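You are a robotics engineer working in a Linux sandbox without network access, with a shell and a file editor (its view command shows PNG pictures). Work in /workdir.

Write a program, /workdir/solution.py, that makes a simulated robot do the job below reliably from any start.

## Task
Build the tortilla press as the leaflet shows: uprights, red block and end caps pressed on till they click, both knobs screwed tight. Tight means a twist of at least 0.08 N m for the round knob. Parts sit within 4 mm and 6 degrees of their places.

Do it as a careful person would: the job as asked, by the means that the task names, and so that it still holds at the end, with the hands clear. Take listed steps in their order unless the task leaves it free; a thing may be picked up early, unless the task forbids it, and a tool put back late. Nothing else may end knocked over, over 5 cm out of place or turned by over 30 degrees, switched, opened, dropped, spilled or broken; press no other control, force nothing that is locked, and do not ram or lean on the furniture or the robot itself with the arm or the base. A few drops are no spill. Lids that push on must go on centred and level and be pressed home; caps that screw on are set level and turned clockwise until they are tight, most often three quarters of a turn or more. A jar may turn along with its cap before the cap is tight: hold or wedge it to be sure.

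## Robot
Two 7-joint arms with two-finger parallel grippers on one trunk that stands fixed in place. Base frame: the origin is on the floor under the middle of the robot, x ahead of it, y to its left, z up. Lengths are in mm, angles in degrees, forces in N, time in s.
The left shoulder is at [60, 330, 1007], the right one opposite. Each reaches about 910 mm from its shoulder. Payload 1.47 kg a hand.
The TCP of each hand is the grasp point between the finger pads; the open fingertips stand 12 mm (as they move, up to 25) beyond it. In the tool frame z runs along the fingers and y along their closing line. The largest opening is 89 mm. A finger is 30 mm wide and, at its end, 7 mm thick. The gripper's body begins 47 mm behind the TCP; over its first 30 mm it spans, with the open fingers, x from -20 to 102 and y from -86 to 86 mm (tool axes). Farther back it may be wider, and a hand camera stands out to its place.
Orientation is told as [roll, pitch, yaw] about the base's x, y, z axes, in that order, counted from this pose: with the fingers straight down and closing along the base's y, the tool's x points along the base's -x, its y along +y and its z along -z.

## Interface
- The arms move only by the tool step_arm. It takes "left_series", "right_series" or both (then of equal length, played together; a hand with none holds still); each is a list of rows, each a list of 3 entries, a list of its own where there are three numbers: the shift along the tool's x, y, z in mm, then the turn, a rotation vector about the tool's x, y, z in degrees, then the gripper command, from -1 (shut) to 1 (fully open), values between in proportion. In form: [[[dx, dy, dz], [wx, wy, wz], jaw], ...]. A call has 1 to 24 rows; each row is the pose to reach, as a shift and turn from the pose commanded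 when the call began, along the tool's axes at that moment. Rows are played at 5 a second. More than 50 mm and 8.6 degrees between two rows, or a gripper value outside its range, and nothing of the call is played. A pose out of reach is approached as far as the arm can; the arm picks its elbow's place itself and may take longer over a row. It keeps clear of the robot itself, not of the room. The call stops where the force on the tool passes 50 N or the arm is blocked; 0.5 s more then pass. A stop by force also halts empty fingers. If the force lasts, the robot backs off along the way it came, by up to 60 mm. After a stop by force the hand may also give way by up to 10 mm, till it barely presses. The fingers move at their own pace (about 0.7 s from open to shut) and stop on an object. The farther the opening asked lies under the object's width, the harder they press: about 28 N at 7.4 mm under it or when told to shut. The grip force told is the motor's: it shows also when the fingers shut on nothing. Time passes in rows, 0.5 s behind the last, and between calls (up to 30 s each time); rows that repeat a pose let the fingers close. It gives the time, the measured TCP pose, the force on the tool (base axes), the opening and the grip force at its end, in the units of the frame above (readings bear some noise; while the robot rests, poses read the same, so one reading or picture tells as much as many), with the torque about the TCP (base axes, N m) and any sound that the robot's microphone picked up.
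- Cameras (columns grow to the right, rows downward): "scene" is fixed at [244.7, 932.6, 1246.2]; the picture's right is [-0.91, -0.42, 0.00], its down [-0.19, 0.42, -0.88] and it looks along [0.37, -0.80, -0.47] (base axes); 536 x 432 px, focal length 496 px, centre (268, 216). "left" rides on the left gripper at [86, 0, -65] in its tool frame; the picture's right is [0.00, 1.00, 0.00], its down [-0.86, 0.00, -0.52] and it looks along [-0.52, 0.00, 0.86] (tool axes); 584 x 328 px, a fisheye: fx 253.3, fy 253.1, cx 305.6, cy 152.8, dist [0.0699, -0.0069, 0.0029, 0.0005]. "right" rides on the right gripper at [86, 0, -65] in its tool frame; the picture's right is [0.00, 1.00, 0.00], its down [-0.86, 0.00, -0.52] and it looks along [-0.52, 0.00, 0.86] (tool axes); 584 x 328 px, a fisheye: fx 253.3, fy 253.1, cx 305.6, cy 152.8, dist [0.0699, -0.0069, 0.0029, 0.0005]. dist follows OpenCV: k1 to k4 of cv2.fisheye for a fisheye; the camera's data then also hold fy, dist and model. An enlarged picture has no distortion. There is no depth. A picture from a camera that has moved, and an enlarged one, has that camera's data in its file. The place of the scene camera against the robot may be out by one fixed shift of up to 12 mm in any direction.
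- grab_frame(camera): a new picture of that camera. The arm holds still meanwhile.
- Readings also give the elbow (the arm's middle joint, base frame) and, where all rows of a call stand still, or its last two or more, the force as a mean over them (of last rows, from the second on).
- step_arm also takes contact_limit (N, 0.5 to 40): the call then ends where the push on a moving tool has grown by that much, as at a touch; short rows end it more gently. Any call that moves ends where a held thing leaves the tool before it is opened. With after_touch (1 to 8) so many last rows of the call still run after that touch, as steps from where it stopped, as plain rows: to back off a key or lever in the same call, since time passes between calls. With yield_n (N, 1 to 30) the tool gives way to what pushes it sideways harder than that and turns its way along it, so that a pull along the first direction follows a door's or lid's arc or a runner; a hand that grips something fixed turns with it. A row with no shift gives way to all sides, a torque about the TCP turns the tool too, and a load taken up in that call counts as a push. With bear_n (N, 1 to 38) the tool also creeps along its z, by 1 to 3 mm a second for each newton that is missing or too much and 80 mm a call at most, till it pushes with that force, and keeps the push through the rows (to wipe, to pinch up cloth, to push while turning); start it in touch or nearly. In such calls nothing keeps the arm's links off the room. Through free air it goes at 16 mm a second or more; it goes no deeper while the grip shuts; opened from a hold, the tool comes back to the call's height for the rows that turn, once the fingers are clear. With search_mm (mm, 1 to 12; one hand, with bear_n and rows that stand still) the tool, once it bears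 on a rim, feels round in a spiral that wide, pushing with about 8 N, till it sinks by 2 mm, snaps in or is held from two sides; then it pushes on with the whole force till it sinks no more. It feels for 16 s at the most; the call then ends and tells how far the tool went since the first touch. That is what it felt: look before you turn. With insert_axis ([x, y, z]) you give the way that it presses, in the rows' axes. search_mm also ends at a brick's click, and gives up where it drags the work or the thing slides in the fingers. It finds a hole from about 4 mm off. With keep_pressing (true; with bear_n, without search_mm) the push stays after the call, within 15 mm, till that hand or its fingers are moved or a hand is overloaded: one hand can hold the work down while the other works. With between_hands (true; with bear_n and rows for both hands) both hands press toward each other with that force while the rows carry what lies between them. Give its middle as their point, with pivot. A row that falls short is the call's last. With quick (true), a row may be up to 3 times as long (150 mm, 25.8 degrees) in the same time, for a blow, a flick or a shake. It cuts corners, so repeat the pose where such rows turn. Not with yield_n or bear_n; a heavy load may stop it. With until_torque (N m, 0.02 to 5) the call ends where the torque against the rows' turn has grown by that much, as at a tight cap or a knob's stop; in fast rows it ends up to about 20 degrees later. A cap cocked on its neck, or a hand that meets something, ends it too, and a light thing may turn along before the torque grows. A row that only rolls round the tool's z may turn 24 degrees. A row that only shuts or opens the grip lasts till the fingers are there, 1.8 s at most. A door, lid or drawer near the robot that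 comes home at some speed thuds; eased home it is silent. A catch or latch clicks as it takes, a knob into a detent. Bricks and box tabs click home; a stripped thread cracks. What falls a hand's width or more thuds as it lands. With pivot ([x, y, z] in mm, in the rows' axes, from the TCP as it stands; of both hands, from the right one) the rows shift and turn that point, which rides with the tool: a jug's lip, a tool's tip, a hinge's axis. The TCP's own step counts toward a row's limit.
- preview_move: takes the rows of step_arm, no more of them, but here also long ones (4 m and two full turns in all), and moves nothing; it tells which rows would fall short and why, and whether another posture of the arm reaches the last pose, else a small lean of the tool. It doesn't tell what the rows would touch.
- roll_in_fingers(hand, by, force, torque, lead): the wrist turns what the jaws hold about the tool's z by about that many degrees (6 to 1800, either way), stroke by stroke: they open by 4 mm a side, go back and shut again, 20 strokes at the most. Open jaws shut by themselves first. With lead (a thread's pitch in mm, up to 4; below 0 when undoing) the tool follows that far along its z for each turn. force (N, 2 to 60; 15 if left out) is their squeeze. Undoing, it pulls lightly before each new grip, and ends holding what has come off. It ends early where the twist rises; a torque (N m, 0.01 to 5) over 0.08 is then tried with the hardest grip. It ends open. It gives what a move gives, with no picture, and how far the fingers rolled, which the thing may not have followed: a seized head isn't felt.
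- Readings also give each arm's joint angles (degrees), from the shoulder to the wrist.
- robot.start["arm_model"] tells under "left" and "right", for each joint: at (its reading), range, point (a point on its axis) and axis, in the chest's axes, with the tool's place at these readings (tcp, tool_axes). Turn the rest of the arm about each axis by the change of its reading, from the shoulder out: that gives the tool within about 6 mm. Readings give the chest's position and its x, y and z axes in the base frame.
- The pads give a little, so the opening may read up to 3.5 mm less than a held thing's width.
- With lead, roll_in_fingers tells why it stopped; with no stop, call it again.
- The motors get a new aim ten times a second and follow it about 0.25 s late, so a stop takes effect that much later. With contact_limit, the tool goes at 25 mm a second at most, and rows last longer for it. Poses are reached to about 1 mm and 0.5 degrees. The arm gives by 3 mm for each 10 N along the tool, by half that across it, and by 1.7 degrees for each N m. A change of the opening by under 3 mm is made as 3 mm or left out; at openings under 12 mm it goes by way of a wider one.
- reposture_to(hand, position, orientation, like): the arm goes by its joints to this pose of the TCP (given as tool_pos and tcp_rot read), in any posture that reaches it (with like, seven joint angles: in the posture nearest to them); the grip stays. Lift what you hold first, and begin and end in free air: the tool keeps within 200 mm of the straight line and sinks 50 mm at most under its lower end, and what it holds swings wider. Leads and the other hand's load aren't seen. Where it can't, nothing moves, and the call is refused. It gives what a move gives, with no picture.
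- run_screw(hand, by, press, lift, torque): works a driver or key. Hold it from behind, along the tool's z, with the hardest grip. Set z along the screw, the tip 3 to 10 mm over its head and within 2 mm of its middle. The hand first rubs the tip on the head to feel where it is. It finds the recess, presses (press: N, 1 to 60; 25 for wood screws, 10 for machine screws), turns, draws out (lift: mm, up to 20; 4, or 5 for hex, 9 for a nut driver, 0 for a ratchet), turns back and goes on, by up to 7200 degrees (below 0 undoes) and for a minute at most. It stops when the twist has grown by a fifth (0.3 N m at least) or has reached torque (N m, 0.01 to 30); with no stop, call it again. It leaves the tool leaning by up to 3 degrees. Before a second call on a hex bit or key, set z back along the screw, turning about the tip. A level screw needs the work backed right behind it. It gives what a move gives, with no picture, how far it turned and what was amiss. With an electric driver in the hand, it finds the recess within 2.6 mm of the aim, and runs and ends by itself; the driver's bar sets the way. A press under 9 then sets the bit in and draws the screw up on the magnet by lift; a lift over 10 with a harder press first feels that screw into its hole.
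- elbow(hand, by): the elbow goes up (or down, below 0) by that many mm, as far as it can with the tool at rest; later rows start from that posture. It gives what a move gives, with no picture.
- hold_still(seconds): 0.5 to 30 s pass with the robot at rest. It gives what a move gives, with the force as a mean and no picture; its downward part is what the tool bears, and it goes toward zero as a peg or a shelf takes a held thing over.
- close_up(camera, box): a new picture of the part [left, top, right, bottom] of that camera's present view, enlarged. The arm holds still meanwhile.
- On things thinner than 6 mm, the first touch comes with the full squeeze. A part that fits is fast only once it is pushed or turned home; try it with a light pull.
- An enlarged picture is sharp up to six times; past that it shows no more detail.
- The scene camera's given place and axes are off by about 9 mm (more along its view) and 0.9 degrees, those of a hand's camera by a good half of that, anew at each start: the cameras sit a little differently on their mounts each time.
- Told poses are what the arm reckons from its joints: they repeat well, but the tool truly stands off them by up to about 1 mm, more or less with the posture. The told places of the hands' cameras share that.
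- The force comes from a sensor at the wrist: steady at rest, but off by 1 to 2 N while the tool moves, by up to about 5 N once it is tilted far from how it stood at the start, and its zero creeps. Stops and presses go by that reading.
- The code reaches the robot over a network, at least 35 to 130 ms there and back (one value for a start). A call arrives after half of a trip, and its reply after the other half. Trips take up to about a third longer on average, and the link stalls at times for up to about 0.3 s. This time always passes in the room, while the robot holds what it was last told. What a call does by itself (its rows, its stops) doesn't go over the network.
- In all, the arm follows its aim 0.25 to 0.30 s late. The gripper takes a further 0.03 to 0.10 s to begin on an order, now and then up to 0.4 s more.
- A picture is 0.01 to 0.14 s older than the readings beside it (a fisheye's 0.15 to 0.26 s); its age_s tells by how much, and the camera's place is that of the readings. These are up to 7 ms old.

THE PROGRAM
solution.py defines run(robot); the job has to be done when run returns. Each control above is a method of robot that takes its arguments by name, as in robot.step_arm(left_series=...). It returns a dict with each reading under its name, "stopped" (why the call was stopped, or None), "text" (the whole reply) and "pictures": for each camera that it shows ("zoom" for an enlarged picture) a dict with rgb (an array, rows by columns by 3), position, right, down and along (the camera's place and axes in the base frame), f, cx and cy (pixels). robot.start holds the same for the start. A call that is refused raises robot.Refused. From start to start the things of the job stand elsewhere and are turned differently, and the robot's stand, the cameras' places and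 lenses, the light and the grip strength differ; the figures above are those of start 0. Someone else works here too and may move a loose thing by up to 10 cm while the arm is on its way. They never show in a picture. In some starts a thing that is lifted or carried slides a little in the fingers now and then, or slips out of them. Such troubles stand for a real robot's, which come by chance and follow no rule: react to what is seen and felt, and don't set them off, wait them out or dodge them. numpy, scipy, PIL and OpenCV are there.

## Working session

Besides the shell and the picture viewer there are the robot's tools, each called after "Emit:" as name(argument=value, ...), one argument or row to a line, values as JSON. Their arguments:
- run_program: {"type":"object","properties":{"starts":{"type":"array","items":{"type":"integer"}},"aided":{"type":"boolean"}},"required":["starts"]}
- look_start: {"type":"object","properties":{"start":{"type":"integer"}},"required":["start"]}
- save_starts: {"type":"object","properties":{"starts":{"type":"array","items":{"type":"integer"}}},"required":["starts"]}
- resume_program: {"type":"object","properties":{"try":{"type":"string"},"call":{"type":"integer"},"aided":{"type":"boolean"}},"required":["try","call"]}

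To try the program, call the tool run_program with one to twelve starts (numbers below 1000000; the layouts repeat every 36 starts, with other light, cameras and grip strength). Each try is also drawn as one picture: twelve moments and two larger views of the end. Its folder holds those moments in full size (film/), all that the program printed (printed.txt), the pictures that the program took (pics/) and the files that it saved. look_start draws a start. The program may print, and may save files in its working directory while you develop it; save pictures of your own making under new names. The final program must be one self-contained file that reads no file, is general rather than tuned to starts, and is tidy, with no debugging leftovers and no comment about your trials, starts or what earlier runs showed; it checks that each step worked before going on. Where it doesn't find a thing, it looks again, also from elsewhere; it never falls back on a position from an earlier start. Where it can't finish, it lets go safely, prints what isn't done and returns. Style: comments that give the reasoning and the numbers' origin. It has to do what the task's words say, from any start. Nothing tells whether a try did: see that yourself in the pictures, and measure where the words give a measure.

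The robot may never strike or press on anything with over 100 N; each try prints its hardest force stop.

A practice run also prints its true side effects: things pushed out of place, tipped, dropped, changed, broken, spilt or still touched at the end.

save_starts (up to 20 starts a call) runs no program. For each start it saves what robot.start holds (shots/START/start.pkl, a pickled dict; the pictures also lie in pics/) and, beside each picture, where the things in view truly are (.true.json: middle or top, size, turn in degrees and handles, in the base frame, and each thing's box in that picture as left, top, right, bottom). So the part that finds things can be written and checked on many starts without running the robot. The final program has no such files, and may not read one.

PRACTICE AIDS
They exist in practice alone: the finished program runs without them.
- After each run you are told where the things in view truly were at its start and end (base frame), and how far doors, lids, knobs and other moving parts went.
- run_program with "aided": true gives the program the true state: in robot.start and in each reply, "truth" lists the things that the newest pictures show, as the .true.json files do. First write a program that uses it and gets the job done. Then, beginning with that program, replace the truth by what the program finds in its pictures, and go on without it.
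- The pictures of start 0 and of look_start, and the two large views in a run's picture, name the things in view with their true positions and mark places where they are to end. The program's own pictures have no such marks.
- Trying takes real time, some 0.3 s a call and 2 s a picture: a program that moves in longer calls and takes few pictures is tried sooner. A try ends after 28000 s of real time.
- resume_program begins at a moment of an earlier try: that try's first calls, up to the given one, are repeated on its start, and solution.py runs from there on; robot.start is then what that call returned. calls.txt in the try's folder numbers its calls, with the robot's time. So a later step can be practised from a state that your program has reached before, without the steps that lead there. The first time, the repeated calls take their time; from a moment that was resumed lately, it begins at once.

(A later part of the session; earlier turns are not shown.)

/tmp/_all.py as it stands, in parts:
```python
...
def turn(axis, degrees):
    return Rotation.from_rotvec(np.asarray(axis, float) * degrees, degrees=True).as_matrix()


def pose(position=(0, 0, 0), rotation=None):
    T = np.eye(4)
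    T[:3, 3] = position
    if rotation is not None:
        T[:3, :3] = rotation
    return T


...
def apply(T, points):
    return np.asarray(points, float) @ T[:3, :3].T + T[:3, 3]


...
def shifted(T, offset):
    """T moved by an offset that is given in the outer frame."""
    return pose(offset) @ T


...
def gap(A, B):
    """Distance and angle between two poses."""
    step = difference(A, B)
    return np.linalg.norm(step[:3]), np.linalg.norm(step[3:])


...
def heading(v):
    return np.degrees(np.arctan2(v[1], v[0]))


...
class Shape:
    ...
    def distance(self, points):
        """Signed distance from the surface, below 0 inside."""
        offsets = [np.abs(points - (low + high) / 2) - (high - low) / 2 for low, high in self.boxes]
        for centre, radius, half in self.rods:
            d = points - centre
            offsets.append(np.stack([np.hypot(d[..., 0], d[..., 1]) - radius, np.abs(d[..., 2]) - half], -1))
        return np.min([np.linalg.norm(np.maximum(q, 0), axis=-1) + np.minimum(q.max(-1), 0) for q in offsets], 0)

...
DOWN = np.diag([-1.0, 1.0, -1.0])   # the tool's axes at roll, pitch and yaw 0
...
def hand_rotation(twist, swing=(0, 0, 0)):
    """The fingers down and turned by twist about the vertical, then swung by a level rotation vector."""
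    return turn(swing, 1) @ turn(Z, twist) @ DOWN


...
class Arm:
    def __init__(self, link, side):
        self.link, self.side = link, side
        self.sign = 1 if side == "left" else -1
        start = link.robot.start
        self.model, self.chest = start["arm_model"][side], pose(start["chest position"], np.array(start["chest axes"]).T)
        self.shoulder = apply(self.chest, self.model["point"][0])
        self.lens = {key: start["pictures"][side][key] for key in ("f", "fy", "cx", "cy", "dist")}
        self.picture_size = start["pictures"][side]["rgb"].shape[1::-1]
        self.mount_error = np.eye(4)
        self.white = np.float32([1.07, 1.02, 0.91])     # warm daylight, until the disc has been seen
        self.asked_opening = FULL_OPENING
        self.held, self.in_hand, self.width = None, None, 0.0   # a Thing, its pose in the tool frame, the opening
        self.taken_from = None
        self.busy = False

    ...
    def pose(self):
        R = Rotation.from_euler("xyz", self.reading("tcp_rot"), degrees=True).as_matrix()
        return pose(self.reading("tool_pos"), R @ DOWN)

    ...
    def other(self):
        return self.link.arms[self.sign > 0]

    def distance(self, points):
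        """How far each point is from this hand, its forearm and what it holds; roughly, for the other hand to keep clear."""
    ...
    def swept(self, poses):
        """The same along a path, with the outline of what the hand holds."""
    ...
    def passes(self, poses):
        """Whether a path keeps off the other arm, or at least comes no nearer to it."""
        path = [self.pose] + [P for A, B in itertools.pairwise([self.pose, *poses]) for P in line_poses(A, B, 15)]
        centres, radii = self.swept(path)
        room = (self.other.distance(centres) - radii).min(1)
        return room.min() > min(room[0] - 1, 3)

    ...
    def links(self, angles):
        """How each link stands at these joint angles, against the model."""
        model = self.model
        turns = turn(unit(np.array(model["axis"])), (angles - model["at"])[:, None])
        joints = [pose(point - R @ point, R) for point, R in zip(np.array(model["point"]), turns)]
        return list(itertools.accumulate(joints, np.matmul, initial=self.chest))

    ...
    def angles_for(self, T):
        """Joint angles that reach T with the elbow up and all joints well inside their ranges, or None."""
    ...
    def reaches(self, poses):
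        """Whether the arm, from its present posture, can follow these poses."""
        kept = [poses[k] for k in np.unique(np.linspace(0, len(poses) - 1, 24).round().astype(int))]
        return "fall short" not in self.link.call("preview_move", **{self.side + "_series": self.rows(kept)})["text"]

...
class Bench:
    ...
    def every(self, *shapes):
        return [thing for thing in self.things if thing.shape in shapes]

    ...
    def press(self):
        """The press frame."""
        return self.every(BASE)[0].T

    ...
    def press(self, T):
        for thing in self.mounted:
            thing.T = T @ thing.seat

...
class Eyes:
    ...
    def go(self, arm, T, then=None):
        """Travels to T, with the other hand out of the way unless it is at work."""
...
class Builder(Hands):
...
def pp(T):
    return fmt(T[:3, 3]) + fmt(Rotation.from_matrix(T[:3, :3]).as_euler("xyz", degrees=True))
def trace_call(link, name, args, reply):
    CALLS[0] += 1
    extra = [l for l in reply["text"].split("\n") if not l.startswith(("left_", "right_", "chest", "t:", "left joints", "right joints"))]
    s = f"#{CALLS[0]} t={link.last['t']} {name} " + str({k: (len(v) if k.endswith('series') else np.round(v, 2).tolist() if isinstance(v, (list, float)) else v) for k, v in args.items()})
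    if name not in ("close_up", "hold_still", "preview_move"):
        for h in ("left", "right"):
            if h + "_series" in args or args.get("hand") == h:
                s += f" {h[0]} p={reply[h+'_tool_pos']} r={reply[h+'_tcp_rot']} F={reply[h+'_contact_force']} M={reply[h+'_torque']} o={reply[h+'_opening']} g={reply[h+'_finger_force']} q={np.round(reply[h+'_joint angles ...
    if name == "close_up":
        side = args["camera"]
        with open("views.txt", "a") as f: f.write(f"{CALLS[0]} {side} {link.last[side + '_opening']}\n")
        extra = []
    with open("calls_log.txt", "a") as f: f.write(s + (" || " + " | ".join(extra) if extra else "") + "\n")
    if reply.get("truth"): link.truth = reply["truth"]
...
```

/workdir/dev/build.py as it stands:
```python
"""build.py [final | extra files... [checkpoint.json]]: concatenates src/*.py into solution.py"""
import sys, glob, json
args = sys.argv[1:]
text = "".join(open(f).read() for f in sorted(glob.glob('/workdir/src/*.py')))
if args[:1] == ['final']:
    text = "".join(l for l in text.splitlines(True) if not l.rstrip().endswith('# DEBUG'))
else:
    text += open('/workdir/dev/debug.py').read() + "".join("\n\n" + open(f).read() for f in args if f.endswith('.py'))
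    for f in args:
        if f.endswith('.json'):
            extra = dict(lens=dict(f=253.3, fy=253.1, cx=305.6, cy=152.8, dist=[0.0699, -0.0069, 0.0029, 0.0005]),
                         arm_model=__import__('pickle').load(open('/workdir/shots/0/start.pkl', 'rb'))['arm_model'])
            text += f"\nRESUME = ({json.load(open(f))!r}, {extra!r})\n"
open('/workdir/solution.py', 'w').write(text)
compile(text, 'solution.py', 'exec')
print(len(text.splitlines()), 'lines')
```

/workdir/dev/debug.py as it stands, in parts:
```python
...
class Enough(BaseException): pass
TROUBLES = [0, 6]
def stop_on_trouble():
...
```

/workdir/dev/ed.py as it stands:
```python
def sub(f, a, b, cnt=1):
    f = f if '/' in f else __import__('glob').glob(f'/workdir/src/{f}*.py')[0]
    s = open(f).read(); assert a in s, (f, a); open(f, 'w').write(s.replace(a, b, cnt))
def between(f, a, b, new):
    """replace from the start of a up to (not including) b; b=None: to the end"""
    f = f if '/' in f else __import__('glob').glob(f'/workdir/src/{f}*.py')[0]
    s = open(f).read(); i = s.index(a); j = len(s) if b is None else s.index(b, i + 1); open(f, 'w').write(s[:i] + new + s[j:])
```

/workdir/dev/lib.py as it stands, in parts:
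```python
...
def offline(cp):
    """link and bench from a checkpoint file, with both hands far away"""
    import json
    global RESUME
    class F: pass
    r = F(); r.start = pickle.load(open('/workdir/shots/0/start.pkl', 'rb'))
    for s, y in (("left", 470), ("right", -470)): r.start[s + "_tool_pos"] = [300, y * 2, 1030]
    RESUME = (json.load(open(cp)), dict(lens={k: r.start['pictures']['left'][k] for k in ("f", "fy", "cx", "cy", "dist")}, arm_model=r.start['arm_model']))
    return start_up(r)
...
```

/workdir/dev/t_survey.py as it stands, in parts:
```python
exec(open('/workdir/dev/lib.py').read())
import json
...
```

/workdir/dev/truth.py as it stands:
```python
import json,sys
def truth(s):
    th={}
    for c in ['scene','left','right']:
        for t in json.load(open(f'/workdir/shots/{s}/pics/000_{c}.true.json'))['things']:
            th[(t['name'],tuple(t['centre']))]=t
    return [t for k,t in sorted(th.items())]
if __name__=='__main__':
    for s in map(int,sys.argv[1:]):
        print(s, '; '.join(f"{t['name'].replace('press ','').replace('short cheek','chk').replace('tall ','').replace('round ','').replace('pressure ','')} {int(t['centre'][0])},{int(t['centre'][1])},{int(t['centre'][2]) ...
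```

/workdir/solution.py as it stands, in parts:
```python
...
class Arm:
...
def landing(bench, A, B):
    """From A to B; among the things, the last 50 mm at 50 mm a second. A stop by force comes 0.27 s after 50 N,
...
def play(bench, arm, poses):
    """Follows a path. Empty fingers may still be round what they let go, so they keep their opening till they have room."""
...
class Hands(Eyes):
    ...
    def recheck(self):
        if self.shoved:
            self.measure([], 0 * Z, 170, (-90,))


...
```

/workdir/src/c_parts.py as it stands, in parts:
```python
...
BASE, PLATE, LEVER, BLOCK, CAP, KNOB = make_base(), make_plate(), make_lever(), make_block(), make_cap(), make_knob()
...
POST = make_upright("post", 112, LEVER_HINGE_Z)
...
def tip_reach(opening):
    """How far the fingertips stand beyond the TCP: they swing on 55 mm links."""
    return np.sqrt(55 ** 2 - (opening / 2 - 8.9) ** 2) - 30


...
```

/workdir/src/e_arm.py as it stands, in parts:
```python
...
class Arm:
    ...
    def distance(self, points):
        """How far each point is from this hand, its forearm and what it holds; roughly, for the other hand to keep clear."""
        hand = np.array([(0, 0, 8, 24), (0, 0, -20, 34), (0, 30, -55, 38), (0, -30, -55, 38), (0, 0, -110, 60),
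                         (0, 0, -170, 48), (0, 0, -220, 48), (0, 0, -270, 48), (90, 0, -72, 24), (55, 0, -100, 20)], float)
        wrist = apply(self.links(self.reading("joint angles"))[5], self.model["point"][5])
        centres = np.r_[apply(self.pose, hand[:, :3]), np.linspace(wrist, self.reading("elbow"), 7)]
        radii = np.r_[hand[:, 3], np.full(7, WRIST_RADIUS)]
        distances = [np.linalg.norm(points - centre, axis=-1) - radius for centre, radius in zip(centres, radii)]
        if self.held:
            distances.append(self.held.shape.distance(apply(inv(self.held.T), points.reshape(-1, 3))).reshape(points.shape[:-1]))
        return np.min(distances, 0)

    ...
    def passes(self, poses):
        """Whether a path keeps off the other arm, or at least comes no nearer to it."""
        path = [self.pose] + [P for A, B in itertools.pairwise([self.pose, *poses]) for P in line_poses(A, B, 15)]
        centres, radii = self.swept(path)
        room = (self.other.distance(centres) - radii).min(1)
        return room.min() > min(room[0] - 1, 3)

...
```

View /tmp/m.jpg

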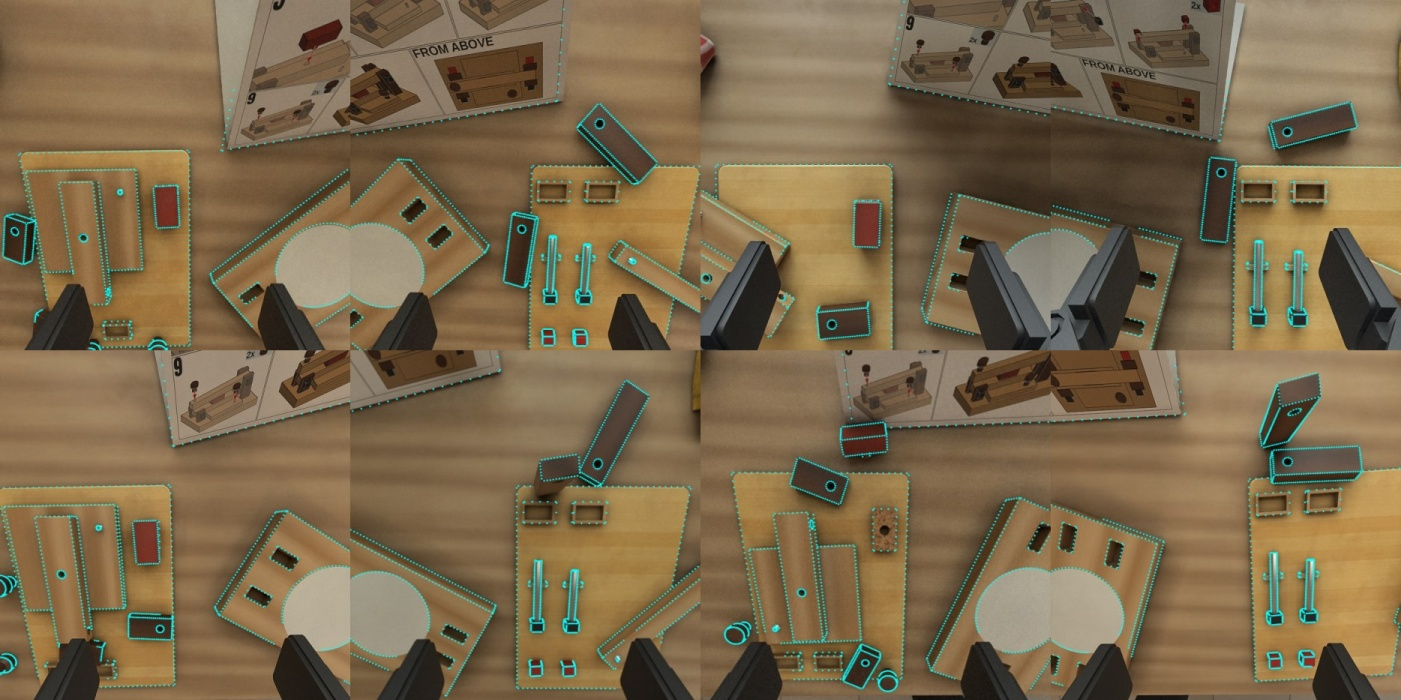

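```bash
cd /workdir && cat > dev/t_smoke.py <<'EOF'
exec(open('/workdir/dev/lib.py').read())
link,bench=offline(sorted(glob.glob('runs/029_start15/cp_*taken_plate*'))[2])
L,R=link.arms
def put(arm,p,r,q,o):
    link.last=dict(link.last); link.last.update({arm.side+'_tool_pos':p,arm.side+'_tcp_rot':r,arm.side+'_joint angles':q,arm.side+'_opening':o})
    link.last[arm.side+'_elbow']=apply(arm.links(np.array(q,float))[3],arm.model['point'][3])
    if arm.held: arm.held.T=arm.pose@arm.in_hand
def call(name,**a):
    if name=='preview_move': return dict(text='ok')
    for arm in link.arms:
        rows=a.get(arm.side+'_series')
        if rows:
            T=arm.pose@pose(rows[-1][0],turn(rows[-1][1],1))
            steps=np.linalg.norm(np.diff([[0,0,0]]+[r[0] for r in rows],axis=0),axis=1)
            print('  ',arm.side,name,steps.round().astype(int).tolist(),'jaw',round(rows[0][2],2),pp(T))
            q=arm.angles_for(T)
            put(arm,T[:3,3],Rotation.from_matrix(T[:3,:3]@DOWN).as_euler('xyz',degrees=True),q,arm.opening if arm.held else (rows[-1][2]+1)*44.4)
    return dict(stopped=None,text='')
link.call=call
b=Builder(link,bench)
for watcher in (([595.7,-4.5,1028.8],[0.1,-30,105],[18,26,5,77,29,75,89]),([471.3,27.1,936.7],[-0.2,-30.1,60.3],[29,2,11,131,28,21,136])):
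    put(L,[555.4,82.2,905.1],[0.4,0,95.1],[26,20,1,102,0,59,-58],44); put(R,*watcher,88.8)
    c,r=L.swept([L.pose]); print('room',(R.distance(c)-r).min(),'up',L.passes([shifted(L.pose,125*Z)]),'down',L.passes([shifted(L.pose,-45*Z)]))
    t0=time.time(); b.go(R,pose((500,70,960),hand_rotation(0))); print(time.time()-t0)
# fingers round a post
L.held=None; bench.things=[t for t in bench.things if t.shape is not PLATE]
put(L,[360,470,1030],[0,0,150],[2,-32,-21,133,-11,77,-44],88.8)
post=bench.every(POST)[0]; T=pose(post.middle+(-25,0,40),turn(Y,-45)@DOWN); T=pose(post.middle+30*Z,turn(Z,heading(bench.press[:3,0])+90)@turn(Y,-45)@DOWN)@pose((0,0,-36))
put(R,T[:3,3],Rotation.from_matrix(T[:3,:3]@DOWN).as_euler('xyz',degrees=True),R.angles_for(T),46.5)
R.asked_opening=0
b.go(R,pose(post.middle+110*Z,hand_rotation(0)))
EOF
python3 dev/t_smoke.py
```

```text
room -4.4747692957361735 up False down TrueTraceback (most recent call last):
  File "/workdir/dev/t_smoke.py", line 24, in <module>
    t0=time.time(); b.go(R,pose((500,70,960),hand_rotation(0))); print(time.time()-t0)
                    ~~~~^^^^^^^^^^^^^^^^^^^^^^^^^^^^^^^^^^^^^^^
  File "/tmp/_all.py", line 1618, in go
    park(self.bench, other)
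    ~~~~^^^^^^^^^^^^^^^^^^^
  File "/tmp/_all.py", line 1120, in park
    travel(bench, arm, options[np.argmin(np.abs(arm.posture(options)[1] - np.clip(arm.roll, -110, 110)))])
    ~~~~~~^^^^^^^^^^^^^^^^^^^^^^^^^^^^^^^^^^^^^^^^^^^^^^^^^^^^^^^^^^^^^^^^^^^^^^^^^^^^^^^^^^^^^^^^^^^^^^^^
  File "/tmp/_all.py", line 1104, in travel
    for poses in ways(bench, arm, T):
                 ~~~~^^^^^^^^^^^^^^^
  File "/tmp/_all.py", line 1061, in ways
    yield line_poses(start, across[0], 45)[:-1] + across + landing(bench, across[-1], T)
                                                           ~~~~~~~^^^^^^^^^^^^^^^^^^^^^^
  File "/tmp/_all.py", line 1038, in landing
    return line_poses(A, near, 45)[gap(A, near)[0] < 1:] + line_poses(near, B, 10)
           ~~~~~~~~~~~~~~~~~~~~~~~^^^^^^^^^^^^^^^^^^^^^^
TypeError: slice indices must be integers or None or have an __index__ method
```

```bash
cd /workdir && sed -i 's/\[gap(A, near)\[0\] < 1:\]/[int(gap(A, near)[0] < 1):]/' src/f_bench.py && python3 dev/t_smoke.py | cut -c1-200; cat > dev/t_apart.py <<'EOF'
exec(open('/workdir/dev/lib.py').read())
import re
for folder in sys.argv[1:]:
    link,bench=offline(sorted(glob.glob(f'runs/{folder}/cp_*'))[0])
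    link.last=dict(link.last); out=[]
    def room(arm):
        c,r=arm.swept([arm.pose]); return (arm.other.distance(c)-r).min()
    prev=''
    for line in open(f'runs/{folder}/calls_log.txt'):
        for h,p,r,o,q in re.findall(r' ([lr]) p=(\[.*?\]) r=(\[.*?\]) F=.*? o=([\d.]+) g=[\d.]+ q=(\[.*?\])',line):
            arm=link.arms[h=='r']; before=room(arm); A=arm.pose
            s=arm.side; q=np.array(eval(q),float)
            link.last.update({s+'_tool_pos':eval(p),s+'_tcp_rot':eval(r),s+'_joint angles':q,s+'_opening':float(o),s+'_elbow':apply(arm.links(q)[3],arm.model['point'][3])})
            arm.asked_opening=float(o); after=room(arm)
            if after<8 and 'preview' in prev: out.append(f"{line.split()[0]}{h} {before:.0f}>{after:.0f}({gap(A,arm.pose)[0]:.0f})")
        prev=line
    print(folder,out)
EOF
python3 dev/t_apart.py 029_start8 029_start11 029_start13 029_start21 029_start15
```

```text
room -4.4747692957361735 up False down True
travel: other arm in the way left
travel: other arm in the way left
unwind left [26 20 1 102 0 59 -58] True
   right step_arm [32, 37, 37, 37, 37, 37, 37, 37, 37, 37, 37, 37, 37, 37, 37, 30] jaw 1.0 [360 -470 1031.1][-180 0 -110]
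   left step_arm [36, 39, 39, 39, 39, 39, 39, 39, 39, 39, 39, 0] jaw -1.0 [556.9 470 941.1][180 0 -40]
   right step_arm [0, 37, 37, 37, 37, 37, 37, 37, 37, 37, 37, 37, 37, 37, 37, 37, 36, 36] jaw 1.0 [500 70 960][180 0 180]
1.1589374542236328
room 14.642929547575225 up False down True
travel: other arm in the way left
travel: other arm in the way left
unwind left [26 20 1 102 0 59 -58] True
   right step_arm [39, 39, 39, 39, 39, 39, 39, 39, 39, 39, 39, 39, 39, 39, 39, 39, 39, 30, 30] jaw 1.0 [360 -470 1031.1][180 0 -140]
   left step_arm [36, 39, 39, 39, 39, 39, 39, 39, 39, 39, 39, 0] jaw -1.0 [556.9 470 941.1][180 0 -40]
   right step_arm [0, 37, 37, 37, 37, 37, 37, 37, 37, 37, 37, 37, 37, 37, 37, 37, 36, 36] jaw 1.0 [500 70 960][180 0 180]
1.2223353385925293
   right step_arm [27, 27] jaw 0.05 [566.1 -32.8 918.3][-180 45 -174.7]
   right step_arm [0, 4, 4, 4, 4, 4, 4, 4, 0] jaw -1.0 [591.5 -30.4 918.3][-180 0 -180]
029_start8 []
029_start11 ['#943r 11>5(42)', '#1027r 10>4(3)']
029_start13 ['#1058r 13>6(45)', '#1126r 7>0(43)']
029_start21 ['#1023r 11>3(43)', '#1101r 12>5(43)']
029_start15 ['#604l -4>-32(104)']
```

```bash
cd /workdir && python3 - <<'EOF'
import sys; sys.path.insert(0,'/workdir/dev')
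from ed import *
between('e','        hand = np.array([(0, 0, 8, 24)','        wrist = apply(self.links','''        hand = [(0, 0, -25, 30), (0, 0, -110, 60), (0, 0, -170, 48), (0, 0, -220, 48), (0, 0, -270, 48), (90, 0, -72, 24), (55, 0, -100, 20)]
        finger = [(self.opening / 2 + 3, tip_reach(self.opening) - 18, 24), (self.opening / 2 + 22, -55, 26), (30, -55, 38)]
        hand = np.array(hand + [(0, side * y, z, radius) for y, z, radius in finger for side in (-1, 1)], float)
''')
sub('e','''        return room.min() > min(room[0] - 1, 3)''','''        return room.min() > min(room[0] - 1, -3)    # both hands are modelled some mm too large''')
EOF
python3 dev/t_apart.py 029_start8 029_start11 029_start13 029_start21 029_start15; python3 dev/t_smoke.py | grep "^room"; grep "^#112[0-9] " runs/029_start13/calls_log.txt | cut -c1-200
```

```text
029_start8 []
029_start11 ['#943r 12>6(42)', '#1027r 9>7(3)']
029_start13 ['#1058r 13>8(45)', '#1126r 8>1(43)']
029_start21 ['#1023r 10>5(43)', '#1101r 13>7(43)']
029_start15 ['#604l 3>-32(104)']
room 3.2341511695930407 up False down True
room -0.00027953573117045494 up False down True
#1120 t=1726.2 preview_move {'left_series': 1} || every row is in reach
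#1121 t=1727.1 step_arm {'left_series': 1} l p=[589.8, 95.6, 945.2] r=[0.3, -29.8, -75.1] F=[1.5, 0.7, 0.2] M=[-0.07, 0.19, -0.18] o=88.9 g=0.1 q=[17, 12, 0, 112, 37, 45, 98]
#1122 t=1728.2 hold_still {'seconds': 0.5}
#1123 t=1728.2 close_up {'camera': 'left', 'box': [232, 113, 384, 129]}
#1124 t=1728.2 close_up {'camera': 'right', 'box': [195, 212, 428, 228]}
#1125 t=1728.2 preview_move {'right_series': 4} || every row is in reach
#1126 t=1730.5 step_arm {'right_series': 1} r p=[637.1, 12.7, 821.3] r=[0.5, 0.4, 172.4] F=[1.0, 0.8, -1.6] M=[-0.14, 0.18, -0.01] o=20.2 g=28.1 q=[26, 50, 9, 68, -8, 63, 42]
#1127 t=1731.6 hold_still {'seconds': 0.5}
#1128 t=1731.6 close_up {'camera': 'left', 'box': [258, 92, 357, 108]}
#1129 t=1731.6 close_up {'camera': 'right', 'box': [223, 239, 397, 255]}
```

```bash
cd /workdir && sed -i 's/^TROUBLES = \[0, 6\]/TROUBLES = [0, 7]/' dev/debug.py && python3 dev/build.py && python3 -m pyflakes solution.py 2>/dev/null | head
du -sh runs; df -h /workdir | tail -1
```

```text
2720 lines
2.0G	runs
/dev/vda        252G  3.5G   78G   5% /
```

Emit:
run_program(
  starts=[0,4,9,10,14,15,18,23],
)

```text
start 0: the program ran to its end; ended at 2580 s after 1419 calls; force stops 0; side effects: none; picture: runs/031_start0/film.png
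truly, at the start (base frame, mm): press base middle [651.0, 66.0, 757.0], turned 76.0 degrees; press plate middle [660.0, 489.0, 769.0], turned 59.0 degrees; press lever middle [626.0, -433.0, 767.0], turned 66.0 degrees; long pin middle [649.0, -197.0, 760.0], turned -90.0 degrees; short pin middle [642.0, -251.0, 760.0], turned -90.0 degrees; short cheek middle [465.0, 414.0, 757.0], turned 128.0 degrees; short cheek middle [596.0, 330.0, 759.0], turned -174.0 degrees; tall post middle [861.0, -269.0, 749.0], turned -165.0 degrees; tall post middle [758.0, -142.0, 749.0], turned 84.0 degrees; pressure block middle [730.0, 298.0, 769.0], turned 0.0 degrees; red end cap middle [524.0, -197.0, 760.0], turned -90.0 degrees; red end cap middle [524.0, -251.0, 760.0], turned -90.0 degrees; round knob middle [510.0, 528.0, 756.0], turned -82.0 degrees; round knob middle [516.0, 311.0, 766.0], turned 75.0 degrees; press plate board middle [640.0, 385.0, 750.0], turned -90.0 degrees
truly, at the end (base frame, mm): press base middle [572.0, 21.0, 757.0], turned -84.0 degrees; press plate middle [570.0, 43.0, 793.0], turned -84.0 degrees; press lever middle [572.0, 27.0, 851.0], turned -84.0 degrees; long pin middle [557.0, 124.0, 800.0], turned -84.0 degrees; short pin middle [582.0, -84.0, 845.0], turned -84.0 degrees; short cheek middle [592.0, 129.0, 786.0], turned 96.0 degrees; short cheek middle [528.0, 121.0, 786.0], turned 96.0 degrees; tall post middle [559.0, -87.0, 808.0], turned 96.0 degrees; tall post middle [609.0, -81.0, 808.0], turned 97.0 degrees; pressure block middle [571.0, 36.0, 816.0], turned -84.0 degrees; red end cap middle [610.0, 130.0, 800.0], turned -84.0 degrees; red end cap middle [627.0, -79.0, 845.0], turned -84.0 degrees; round knob middle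 [560.0, 136.0, 874.0], turned -81.0 degrees; round knob middle [524.0, -30.0, 806.0], turned 70.0 degrees; press plate board middle [640.0, 385.0, 750.0], turned -90.0 degrees; press lever board middle [640.0, -285.0, 750.0], turned -90.0 degrees
the block: the left arm cannot get to its place
the long pin's cap: the left arm cannot get to its place
The press is built.

start 4: the program ran to its end; ended at 2863 s after 1645 calls; force stops 0; side effects: none; picture: runs/031_start4/film.png
truly, at the start (base frame, mm): press base middle [572.0, 37.0, 757.0], turned 105.0 degrees; press plate middle [640.0, 480.0, 769.0], turned -6.0 degrees; press lever middle [500.0, -437.0, 763.0], turned -18.0 degrees; long pin middle [605.0, -196.0, 760.0], turned -93.0 degrees; short pin middle [595.0, -249.0, 760.0], turned -93.0 degrees; short cheek middle [430.0, 414.0, 759.0], turned -5.0 degrees; short cheek middle [493.0, 330.0, 759.0], turned 157.0 degrees; tall post middle [766.0, -267.0, 756.0], turned -2.0 degrees; tall post middle [769.0, -129.0, 755.0], turned -23.0 degrees; pressure block middle [417.0, 309.0, 756.0], turned -155.0 degrees; red end cap middle [480.0, -189.0, 760.0], turned -93.0 degrees; red end cap middle [477.0, -243.0, 760.0], turned -93.0 degrees; round knob middle [455.0, 502.0, 766.0], turned -40.0 degrees; round knob middle [827.0, 291.0, 753.0], turned -153.0 degrees; press lever board middle [591.0, -283.0, 750.0], turned -93.0 degrees; press plate board middle [590.0, 385.0, 750.0], turned -90.0 degrees
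truly, at the end (base frame, mm): press base middle [549.0, 32.0, 757.0], turned -97.0 degrees; press plate middle [551.0, 53.0, 793.0], turned -98.0 degrees; press lever middle [549.0, 38.0, 851.0], turned -97.0 degrees; long pin middle [559.0, 136.0, 800.0], turned -97.0 degrees; short pin middle [533.0, -73.0, 845.0], turned -97.0 degrees; short cheek middle [530.0, 140.0, 786.0], turned 83.0 degrees; short cheek middle [593.0, 132.0, 786.0], turned 83.0 degrees; tall post middle [511.0, -69.0, 808.0], turned 83.0 degrees; tall post middle [560.0, -75.0, 808.0], turned 83.0 degrees; pressure block middle [550.0, 45.0, 816.0], turned -98.0 degrees; red end cap middle [579.0, -78.0, 845.0], turned -97.0 degrees; red end cap middle [612.0, 129.0, 800.0], turned -97.0 degrees; round knob middle [490.0, -7.0, 806.0], turned 4.0 degrees; round knob middle [562.0, 147.0, 874.0], turned -118.0 degrees; press plate board middle [590.0, 385.0, 750.0], turned -90.0 degrees; press lever board middle [581.0, -274.0, 750.0], turned -91.0 degrees
solution.py:2345: UserWarning: Gimbal lock detected. Setting third angle to zero since it is not possible to uniquely determine all angles.
  arm = holding[0] if holding else self.take(shape, Goal(press @ seat, press[:3, :3] @ way, lean_limit, tip))
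the long pin's cap: the left arm cannot get to its place
the long pin's cap: the left arm cannot get to its place
the long pin's cap: the left arm cannot get to its place
The press is built.

start 9: the program ran to its end; ended at 3011 s after 1672 calls; force stops 0; side effects: none; picture: runs/031_start9/film.png
truly, at the start (base frame, mm): press base middle [642.0, 4.0, 757.0], turned -125.0 degrees; press plate middle [682.0, 365.0, 769.0], turned 0.0 degrees; press lever middle [658.0, -470.0, 768.0], turned 113.0 degrees; long pin middle [659.0, -252.0, 760.0], turned -92.0 degrees; short pin middle [650.0, -305.0, 760.0], turned -92.0 degrees; short cheek middle [469.0, 461.0, 756.0], turned 124.0 degrees; short cheek middle [559.0, 349.0, 759.0], turned 179.0 degrees; tall post middle [847.0, -273.0, 749.0], turned 12.0 degrees; tall post middle [834.0, -393.0, 754.0], turned 171.0 degrees; pressure block middle [615.0, 480.0, 756.0], turned -28.0 degrees; red end cap middle [534.0, -247.0, 760.0], turned -92.0 degrees; red end cap middle [532.0, -301.0, 760.0], turned -92.0 degrees; round knob middle [800.0, 255.0, 766.0], turned 170.0 degrees; round knob middle [604.0, 247.0, 766.0], turned -162.0 degrees; press plate board middle [640.0, 335.0, 750.0], turned -90.0 degrees; cork rest middle [730.0, 248.0, 758.0], turned -90.0 degrees
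truly, at the end (base frame, mm): press base middle [558.0, -20.0, 757.0], turned -90.0 degrees; press plate middle [558.0, 3.0, 793.0], turned -90.0 degrees; press lever middle [558.0, -13.0, 851.0], turned -90.0 degrees; long pin middle [555.0, 86.0, 800.0], turned -90.0 degrees; short pin middle [556.0, -124.0, 845.0], turned -90.0 degrees; short cheek middle [590.0, 85.0, 786.0], turned 90.0 degrees; short cheek middle [526.0, 85.0, 786.0], turned 90.0 degrees; tall post middle [533.0, -125.0, 808.0], turned 90.0 degrees; tall post middle [583.0, -125.0, 808.0], turned 90.0 degrees; pressure block middle [558.0, -4.0, 816.0], turned -91.0 degrees; red end cap middle [602.0, -124.0, 845.0], turned -90.0 degrees; red end cap middle [608.0, 85.0, 800.0], turned -90.0 degrees; round knob middle [558.0, 97.0, 874.0], turned -180.0 degrees; round knob middle [504.0, -64.0, 806.0], turned -92.0 degrees; press lever board middle [601.0, -361.0, 750.0], turned -98.0 degrees; press plate board middle [641.0, 335.0, 750.0], turned -90.0 degrees
The press is built.

start 10: the program ran to its end; ended at 2407 s after 1284 calls; force stops 0; side effects: none; picture: runs/031_start10/film.png
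truly, at the start (base frame, mm): press base middle [556.0, 14.0, 757.0], turned -50.0 degrees; press plate middle [602.0, 362.0, 769.0], turned 1.0 degrees; press lever middle [518.0, -454.0, 768.0], turned -120.0 degrees; long pin middle [549.0, -247.0, 760.0], turned -90.0 degrees; short pin middle [542.0, -301.0, 760.0], turned -90.0 degrees; short cheek middle [435.0, 457.0, 757.0], turned -109.0 degrees; short cheek middle [599.0, 474.0, 755.0], turned 73.0 degrees; tall post middle [579.0, -199.0, 755.0], turned 82.0 degrees; tall post middle [732.0, -330.0, 756.0], turned 138.0 degrees; pressure block middle [652.0, 246.0, 769.0], turned 1.0 degrees; red end cap middle [424.0, -247.0, 760.0], turned -90.0 degrees; red end cap middle [424.0, -301.0, 760.0], turned -90.0 degrees; round knob middle [408.0, 265.0, 766.0], turned 9.0 degrees; round knob middle [404.0, 379.0, 766.0], turned -47.0 degrees; press plate board middle [560.0, 332.0, 750.0], turned -89.0 degrees; cork rest middle [652.0, 246.0, 758.0], turned -89.0 degrees
truly, at the end (base frame, mm): press base middle [568.0, 16.0, 757.0], turned -85.0 degrees; press plate middle [567.0, 38.0, 793.0], turned -85.0 degrees; press lever middle [568.0, 22.0, 851.0], turned -85.0 degrees; long pin middle [557.0, 120.0, 800.0], turned -85.0 degrees; short pin middle [575.0, -89.0, 845.0], turned -85.0 degrees; short cheek middle [591.0, 124.0, 786.0], turned 95.0 degrees; short cheek middle [528.0, 118.0, 786.0], turned 95.0 degrees; tall post middle [602.0, -86.0, 808.0], turned 95.0 degrees; tall post middle [552.0, -90.0, 808.0], turned 95.0 degrees; pressure block middle [568.0, 30.0, 816.0], turned -85.0 degrees; red end cap middle [620.0, -86.0, 845.0], turned -85.0 degrees; red end cap middle [610.0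, 124.0, 800.0], turned -85.0 degrees; round knob middle [520.0, -34.0, 806.0], turned -80.0 degrees; round knob middle [558.0, 131.0, 874.0], turned -50.0 degrees; press lever board middle [540.0, -335.0, 750.0], turned -90.0 degrees; press plate board middle [560.0, 332.0, 750.0], turned -89.0 degrees
The press is built.

start 14: the program ran to its end; ended at 2485 s after 1391 calls; force stops 0; side effects: none; picture: runs/031_start14/film.png
truly, at the start (base frame, mm): press base middle [582.0, -77.0, 757.0], turned -63.0 degrees; press plate middle [672.0, 358.0, 768.0], turned -178.0 degrees; press lever middle [625.0, -515.0, 768.0], turned 169.0 degrees; long pin middle [585.0, -353.0, 760.0], turned -87.0 degrees; short pin middle [581.0, -407.0, 760.0], turned -87.0 degrees; short cheek middle [425.0, 295.0, 759.0], turned 15.0 degrees; short cheek middle [528.0, 280.0, 759.0], turned -5.0 degrees; tall post middle [658.0, -292.0, 754.0], turned -76.0 degrees; tall post middle [660.0, -392.0, 759.0], turned 168.0 degrees; pressure block middle [680.0, 141.0, 769.0], turned 0.0 degrees; red end cap middle [460.0, -360.0, 760.0], turned -87.0 degrees; red end cap middle [463.0, -414.0, 760.0], turned -87.0 degrees; round knob middle [793.0, 205.0, 756.0], turned -18.0 degrees; round knob middle [437.0, 233.0, 766.0], turned 151.0 degrees; press plate board middle [590.0, 227.0, 750.0], turned -90.0 degrees; cork rest middle [680.0, 141.0, 758.0], turned -90.0 degrees
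truly, at the end (base frame, mm): press base middle [571.0, -77.0, 757.0], turned -85.0 degrees; press plate middle [568.0, -57.0, 793.0], turned -85.0 degrees; press lever middle [571.0, -72.0, 851.0], turned -85.0 degrees; long pin middle [559.0, 26.0, 800.0], turned -85.0 degrees; short pin middle [578.0, -183.0, 845.0], turned -85.0 degrees; short cheek middle [530.0, 24.0, 786.0], turned 95.0 degrees; short cheek middle [593.0, 30.0, 786.0], turned 95.0 degrees; tall post middle [605.0, -180.0, 808.0], turned 95.0 degrees; tall post middle [555.0, -184.0, 808.0], turned 95.0 degrees; pressure block middle [569.0, -64.0, 816.0], turned -85.0 degrees; red end cap middle [612.0, 31.0, 800.0], turned -85.0 degrees; red end cap middle [624.0, -179.0, 845.0], turned -85.0 degrees; round knob middle [561.0, 37.0, 874.0], turned -131.0 degrees; round knob middle [521.0, -128.0, 806.0], turned 138.0 degrees; press lever board middle [581.0, -441.0, 750.0], turned -87.0 degrees; press plate board middle [590.0, 227.0, 750.0], turned -90.0 degrees
truly, parts that move: brown carton back bottom flap turns from 90 (shut) to 0 (open) degrees: 0 at the start, 0 to 0 on the way, 0 at the end; brown carton right bottom flap turns from 90 (shut) to 0 (open) degrees: -0 at the start, -0 to -0 on the way, -0 at the end
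the lever: the right arm cannot get to its place
the short pin's cap: the right arm cannot get to its place
The press is built.

start 15: the program ran to its end; ended at 2766 s after 1483 calls; force stops 0; side effects: none; picture: runs/031_start15/film.png
truly, at the start (base frame, mm): press base middle [668.0, 83.0, 757.0], turned 6.0 degrees; press plate middle [682.0, 415.0, 769.0], turned 0.0 degrees; press lever middle [710.0, -425.0, 767.0], turned 59.0 degrees; long pin middle [644.0, -195.0, 760.0], turned -89.0 degrees; short pin middle [637.0, -249.0, 760.0], turned -89.0 degrees; short cheek middle [480.0, 331.0, 759.0], turned -167.0 degrees; short cheek middle [467.0, 465.0, 757.0], turned -25.0 degrees; tall post middle [841.0, -270.0, 755.0], turned -76.0 degrees; tall post middle [670.0, -141.0, 755.0], turned 82.0 degrees; pressure block middle [650.0, 291.0, 766.0], turned -170.0 degrees; red end cap middle [519.0, -197.0, 760.0], turned -89.0 degrees; red end cap middle [519.0, -251.0, 760.0], turned -89.0 degrees; round knob middle [535.0, 503.0, 766.0], turned -12.0 degrees; round knob middle [854.0, 352.0, 756.0], turned -90.0 degrees; press plate board middle [640.0, 385.0, 750.0], turned -90.0 degrees; cork rest middle [730.0, 298.0, 758.0], turned -90.0 degrees
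truly, at the end (base frame, mm): press base middle [561.0, 68.0, 757.0], turned -85.0 degrees; press plate middle [554.0, 91.0, 793.0], turned -89.0 degrees; press lever middle [561.0, 74.0, 851.0], turned -85.0 degrees; long pin middle [550.0, 173.0, 800.0], turned -87.0 degrees; short pin middle [567.0, -37.0, 845.0], turned -85.0 degrees; short cheek middle [584.0, 176.0, 786.0], turned 95.0 degrees; short cheek middle [521.0, 170.0, 786.0], turned 95.0 degrees; tall post middle [595.0, -34.0, 808.0], turned 95.0 degrees; tall post middle [545.0, -38.0, 808.0], turned 95.0 degrees; pressure block middle [554.0, 83.0, 816.0], turned 93.0 degrees; red end cap middle [613.0, -34.0, 845.0], turned -85.0 degrees; red end cap middle [603.0, 176.0, 800.0], turned -87.0 degrees; round knob middle [503.0, 22.0, 806.0], turned 51.0 degrees; round knob middle [552.0, 183.0, 874.0], turned 158.0 degrees; press plate board middle [640.0, 385.0, 750.0], turned -90.0 degrees; press lever board middle [636.0, -283.0, 750.0], turned -89.0 degrees
solution.py:2345: UserWarning: Gimbal lock detected. Setting third angle to zero since it is not possible to uniquely determine all angles.
  arm = holding[0] if holding else self.take(shape, Goal(press @ seat, press[:3, :3] @ way, lean_limit, tip))
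The press is built.

start 18: the program ran to its end; ended at 2440 s after 1523 calls; force stops 0; side effects: none; picture: runs/031_start18/film.png
truly, at the start (base frame, mm): press base middle [625.0, -6.0, 757.0], turned -92.0 degrees; press plate middle [681.0, 417.0, 769.0], turned -66.0 degrees; press lever middle [593.0, -431.0, 768.0], turned -12.0 degrees; long pin middle [641.0, -245.0, 760.0], turned -85.0 degrees; short pin middle [639.0, -299.0, 760.0], turned -85.0 degrees; short cheek middle [555.0, 380.0, 759.0], turned 165.0 degrees; short cheek middle [476.0, 405.0, 759.0], turned 176.0 degrees; tall post middle [837.0, -363.0, 754.0], turned -162.0 degrees; tall post middle [859.0, -290.0, 749.0], turned -156.0 degrees; pressure block middle [799.0, 243.0, 766.0], turned -97.0 degrees; red end cap middle [517.0, -256.0, 760.0], turned -85.0 degrees; red end cap middle [521.0, -310.0, 760.0], turned -85.0 degrees; round knob middle [514.0, 297.0, 766.0], turned -88.0 degrees; round knob middle [638.0, 245.0, 766.0], turned 46.0 degrees; press lever board middle [640.0, -333.0, 750.0], turned -85.0 degrees; press plate board middle [640.0, 335.0, 750.0], turned -90.0 degrees
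truly, at the end (base frame, mm): press base middle [570.0, -17.0, 757.0], turned -85.0 degrees; press plate middle [681.0, 417.0, 769.0], turned -66.0 degrees; press lever middle [593.0, -431.0, 768.0], turned -12.0 degrees; long pin middle [641.0, -245.0, 760.0], turned -85.0 degrees; short pin middle [639.0, -299.0, 760.0], turned -85.0 degrees; short cheek middle [593.0, 91.0, 786.0], turned 95.0 degrees; short cheek middle [529.0, 85.0, 786.0], turned 95.0 degrees; tall post middle [837.0, -363.0, 754.0], turned -162.0 degrees; tall post middle [859.0, -290.0, 749.0], turned -156.0 degrees; pressure block middle [799.0, 243.0, 766.0], turned -97.0 degrees; red end cap middle [517.0, -256.0, 760.0], turned -85.0 degrees; red end cap middle [521.0, -310.0, 760.0], turned -85.0 degrees; round knob middle [566.0, 259.0, 766.0], turned -89.0 degrees; round knob middle [638.0, 245.0, 766.0], turned 46.0 degrees; press plate board middle [640.0, 335.0, 750.0], turned -90.0 degrees; press lever board middle [640.0, -333.0, 750.0], turned -85.0 degrees
the first post: no hand can take the post
the first post: no hand can take the post
the first post: no hand can take the post
the first post: a post is nowhere to be seen
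the first post: no hand can take the post
the first post: no hand can take the post
the first post: a post is nowhere to be seen

start 23: the program ran to its end; ended at 1742 s after 1040 calls; force stops 0; side effects: none; picture: runs/031_start23/film.png
truly, at the start (base frame, mm): press base middle [710.0, -12.0, 757.0], turned -175.0 degrees; press plate middle [808.0, 383.0, 769.0], turned -17.0 degrees; press lever middle [739.0, -473.0, 768.0], turned 176.0 degrees; long pin middle [700.0, -299.0, 760.0], turned -88.0 degrees; short pin middle [695.0, -353.0, 760.0], turned -88.0 degrees; short cheek middle [561.0, 420.0, 756.0], turned -124.0 degrees; short cheek middle [617.0, 331.0, 759.0], turned 133.0 degrees; tall post middle [726.0, -252.0, 755.0], turned -91.0 degrees; tall post middle [880.0, -376.0, 755.0], turned 19.0 degrees; pressure block middle [546.0, 325.0, 766.0], turned 2.0 degrees; red end cap middle [575.0, -304.0, 760.0], turned -88.0 degrees; red end cap middle [577.0, -358.0, 760.0], turned -88.0 degrees; round knob middle [567.0, 241.0, 766.0], turned 136.0 degrees; round knob middle [719.0, 207.0, 766.0], turned 69.0 degrees; press plate board middle [690.0, 285.0, 750.0], turned -90.0 degrees
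truly, at the end (base frame, mm): press base middle [611.0, -30.0, 757.0], turned -91.0 degrees; press plate middle [808.0, 383.0, 769.0], turned -17.0 degrees; press lever middle [739.0, -473.0, 768.0], turned 176.0 degrees; long pin middle [700.0, -299.0, 760.0], turned -88.0 degrees; short pin middle [695.0, -353.0, 760.0], turned -88.0 degrees; short cheek middle [644.0, 75.0, 786.0], turned 89.0 degrees; short cheek middle [580.0, 76.0, 786.0], turned 89.0 degrees; tall post middle [635.0, -135.0, 808.0], turned 89.0 degrees; tall post middle [895.0, -385.0, 749.0], turned 9.0 degrees; pressure block middle [546.0, 325.0, 766.0], turned 2.0 degrees; red end cap middle [575.0, -295.0, 760.0], turned -60.0 degrees; red end cap middle [577.0, -358.0, 760.0], turned -88.0 degrees; round knob middle [656.0, 246.0, 766.0], turned 135.0 degrees; round knob middle [719.0, 207.0, 766.0], turned 69.0 degrees; press lever board middle [694.0, -387.0, 750.0], turned -88.0 degrees; yellow t-shirt middle [1019.0, -585.0, 775.0], its own corners (two of the hem, then the upper outer ends) [[938.0, -580.0, 742.0], [1014.0, -562.0, 741.0], [1035.0, -683.0, 741.0], [958.0, -512.0, 743.0]], the middle of its top edge [1111.0, -637.0, 742.0], 17% lying open
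the second post: no hand can take the post
the second post: a post is nowhere to be seen
the second post: no hand can take the post
the second post: no hand can take the post
the second post: a post is nowhere to be seen
the second post: no hand can take the post
the second post: no hand can take the post
```

```bash
cd /workdir
ls runs/031_start15 | grep -v "^ov_\|^cp_"; grep -n "measure\|stud off\|checkpoint\|nudge\|stroke\|knob" runs/031_start15/log.txt | grep -v search | tail -32 | cut -c1-170
```

```text
calls.txt
calls_log.txt
film
film.png
log.txt
pics
printed.txt
solution.py
views.txt
526:   nudge [-1.3 -0.4 0 0.1 0.1 0.1] [-1.5 0.2 -0.1]
527:   nudge [0.2 -0.5 0.1 0 0.1 0.2] [-1.9 -0.3 -0.9]
528:   nudge [0.2 -0.6 0.1 0.1 -0.1 -0.1] [-1.2 -0.7 -1]
529:   nudge [0.2 -0.1 0.1 0.1 -0.1 -0.1] [-0.8 -1.9 -1]
532:  measure plate 0.70 [0.2 -0.6 1.6][-0.1 -0.2 -0.6] 0.71
533:  measure lever 0.76 [1.2 0.2 0.1][-2.5 -0.1 -0.2] 0.71
534:  stud off [-0.4 -1 1.8]
535:== checkpoint 1282 the plates knob t = 2282.70 MB 371 cpu 296 06:39
537:  measure plate 0.70 [0.2 -0.7 1.5][-0.1 -0.2 -0.5] 0.70
538:  measure lever 0.76 [1.2 0.1 0][-2.6 -0.1 -0.2] 0.70
539:plan knob left 22.28 [833.8 347.3 778.9][179.4 -45.8 16] 34.00 [557.9 299.6 765.4][90 0 60]
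545:inspect knob 2 0.90 [561.7 301.7 768.1][-166.5 -81.6 -44.6] (5.13 8.46)
546:plan knob left 10.74 [584.8 287.1 783][-178 8.2 -30.9] 46.00 [579.4 278.3 759.8][73 0 -150]
551:inspect knob 2 0.86 [577.3 276.2 759.7][70.1 -28.4 -132.9] (2.94 58.34)
552:plan knob left 3.28 [559.3 299.8 785.1][-179.8 -42.6 -52.8] 46.00 True
557:== checkpoint 1364 taken knob t = 2448.00 MB 371 cpu 335 06:42
569:== checkpoint 1392 knob set t = 2481.30 MB 371 cpu 341 06:43
570:  stroke left 57 (57 0)
572:  knob 0.88 [1.3 -1.9 1.7 0 0 0]
586:   nudge [0.5 -0.1 0.1 0.1 -0.1 0] [1.7 1.2 -0.5]
587:   nudge [-0.2 -0.1 0 0 -0.1 0] [1.2 0 -1]
591:  measure plate 0.66 [-0.4 -6.6 1.2][-0.3 -0.3 -3.5] 0.70
592:  measure lever 0.81 [1 2.5 -0.2][-2.3 -0.1 -0.9] 0.70
593:  stud off [1 4.8 -0.4]
594:  stroke left 57 (57 0)
595:  knob 0.89 [0.1 -1.1 -4.4 -0.1 0 0]
597:   nudge [-0.1 -0.4 0 0.1 -0.1 0.2] [1.4 2 -0.3]
598:   nudge [0 -0.3 0 0 0 0.2] [1.4 1.2 0]
602:  measure plate 0.69 [-0.4 -6.8 1][-0.4 -0.3 -3.5] 0.70
603:  measure lever 0.82 [1.4 0.7 -0.2][-2.2 -0.1 0.1] 0.70
604:  stud off [1.4 1.1 -0.4]
605:== checkpoint 1476 the levers knob t = 2761.80 MB 371 cpu 344 06:48
```

```bash
cd /workdir && grep -n "post\|grip\|put down\|touched" runs/031_start23/log.txt | grep -v "search" | cut -c1-200 | head -40; grep -n "post" runs/031_start18/log.txt | grep -v "search" | cut -c1-200 | head -12; cat /tmp/t5.py
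```

```text
33:inspect post 2 0.91 [725.9 -251.3 755.4][91.3 -17.8 -91.2] (0.58 2.10)
35:inspect post 2 0.82 [880.7 -376.1 755.8][93.5 11.5 19.2] (0.23 1.48)
77:  grip 36.00 36 [0.1 -0.2 -0.6 -0.1 0 -0.1]
111:  grip 36.00 36 [0 -0.1 -0.6 0.2 0.1 0.1]
112:  put down [0 0.7 0.6 0 0.1 -0.2] [0.7 -1 1.3]
121:  grip 36.00 36 [0.5 -0.5 -0.4 -0.3 0 0.2]
150:plan post right 5.84 [737.2 -244.9 776][155.1 -43.5 16.6] 52.00 True
152:  grip 36.00 36 [-0.1 -0.8 0.1 -0.3 0.1 0.1]
153:== checkpoint 483 taken post t = 760.20 MB 371 cpu 153 06:08
184:== checkpoint 529 the first post t = 826.80 MB 371 cpu 157 06:10
185:plan post right 29.24 [862 -326 779.9][164.8 -40.5 -15.8] 83.75 [612 -30.1 783.9][90 0 90]
187:  grip 0.00 36 [0.4 0.1 0.6 0 0 0]
188:TROUBLE the fingers did not close on the post
190:inspect post 2 0.87 [896.3 -384.8 749.4][90.1 1.7 9.1] (18.72 12.76)
191:TROUBLE the second post no hand can take the post
202:TROUBLE the second post a post is nowhere to be seen
210:inspect post 2 0.86 [896.2 -384.7 749.2][90 1.8 9.1] (0.53 1.39)
211:TROUBLE the second post no hand can take the post
218:inspect post 2 0.89 [896.2 -384.8 749.4][90.3 2.3 9.3] (78.56 119.95)
219:TROUBLE the second post no hand can take the post
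232:TROUBLE the second post a post is nowhere to be seen
238:inspect post 2 0.85 [635.2 -134.3 808.5][0.1 -0.2 89.9] (3.78 1.36)
239:TROUBLE the second post no hand can take the post
246:inspect post 2 0.84 [896.3 -384.9 749.2][89.9 1.9 9.1] (0.76 1.21)
247:TROUBLE the second post no hand can take the post
32:inspect post 2 0.84 [859.1 -290.1 748.9][89.4 -2.6 -156.2] (1.07 0.58)
36:inspect post 2 0.80 [837.3 -363.1 753.8][89.7 -18.6 -161.8] (1.24 0.61)
90:REFUSED reposture_to it found no way there; nothing moved
162:TROUBLE the first post no hand can take the post
167:inspect post 2 0.85 [859.5 -290 748.5][89.7 -2 -156.4] (41.05 160.53)
173:inspect post 3 0.44 [859.3 -289.9 748.7][89.8 -2.1 -156.5] (16.83 1.77)
180:inspect post 2 0.79 [837.1 -362.9 754.2][89.6 -18.7 -161.7] (20.41 72.19)
181:TROUBLE the first post no hand can take the post
187:inspect post 2 0.82 [859.4 -290.2 748.7][89.5 -2.1 -156.2] (44.42 31.33)
194:inspect post 2 0.81 [837 -362.9 754][89.8 -18.7 -161.8] (15.73 83.93)
195:TROUBLE the first post no hand can take the post
202:inspect post 2 0.79 [836.8 -362.9 754.4][89.5 -18.9 -161.4] (14.85 83.81)
exec(open('/workdir/dev/lib.py').read())
link,_=offline(sorted(glob.glob('runs/029_start0/cp_*'))[-1]); arm=link.arms[1]
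for n in (0,7,8,9,15,18,23):
    bench=bench_from_truth(truth(n))
    for k in bench.loose(POST):
        if k.middle[0]<830: continue
        res=[]
        for sk in itertools.product((0,-12,12,-24,24,-36,36,-45,45),(0,-10,10)):
            c,tools,op,_=pick_options(bench,arm,k,sk); i=c.argmin()
            if np.isfinite(c[i]): res.append((round(c[i],1),sk,int(lean(tools[i])),round(float(arm.posture(tools[i])[0]),3)))
        log(n,pp(k.T),*sorted(res)[:3])
```

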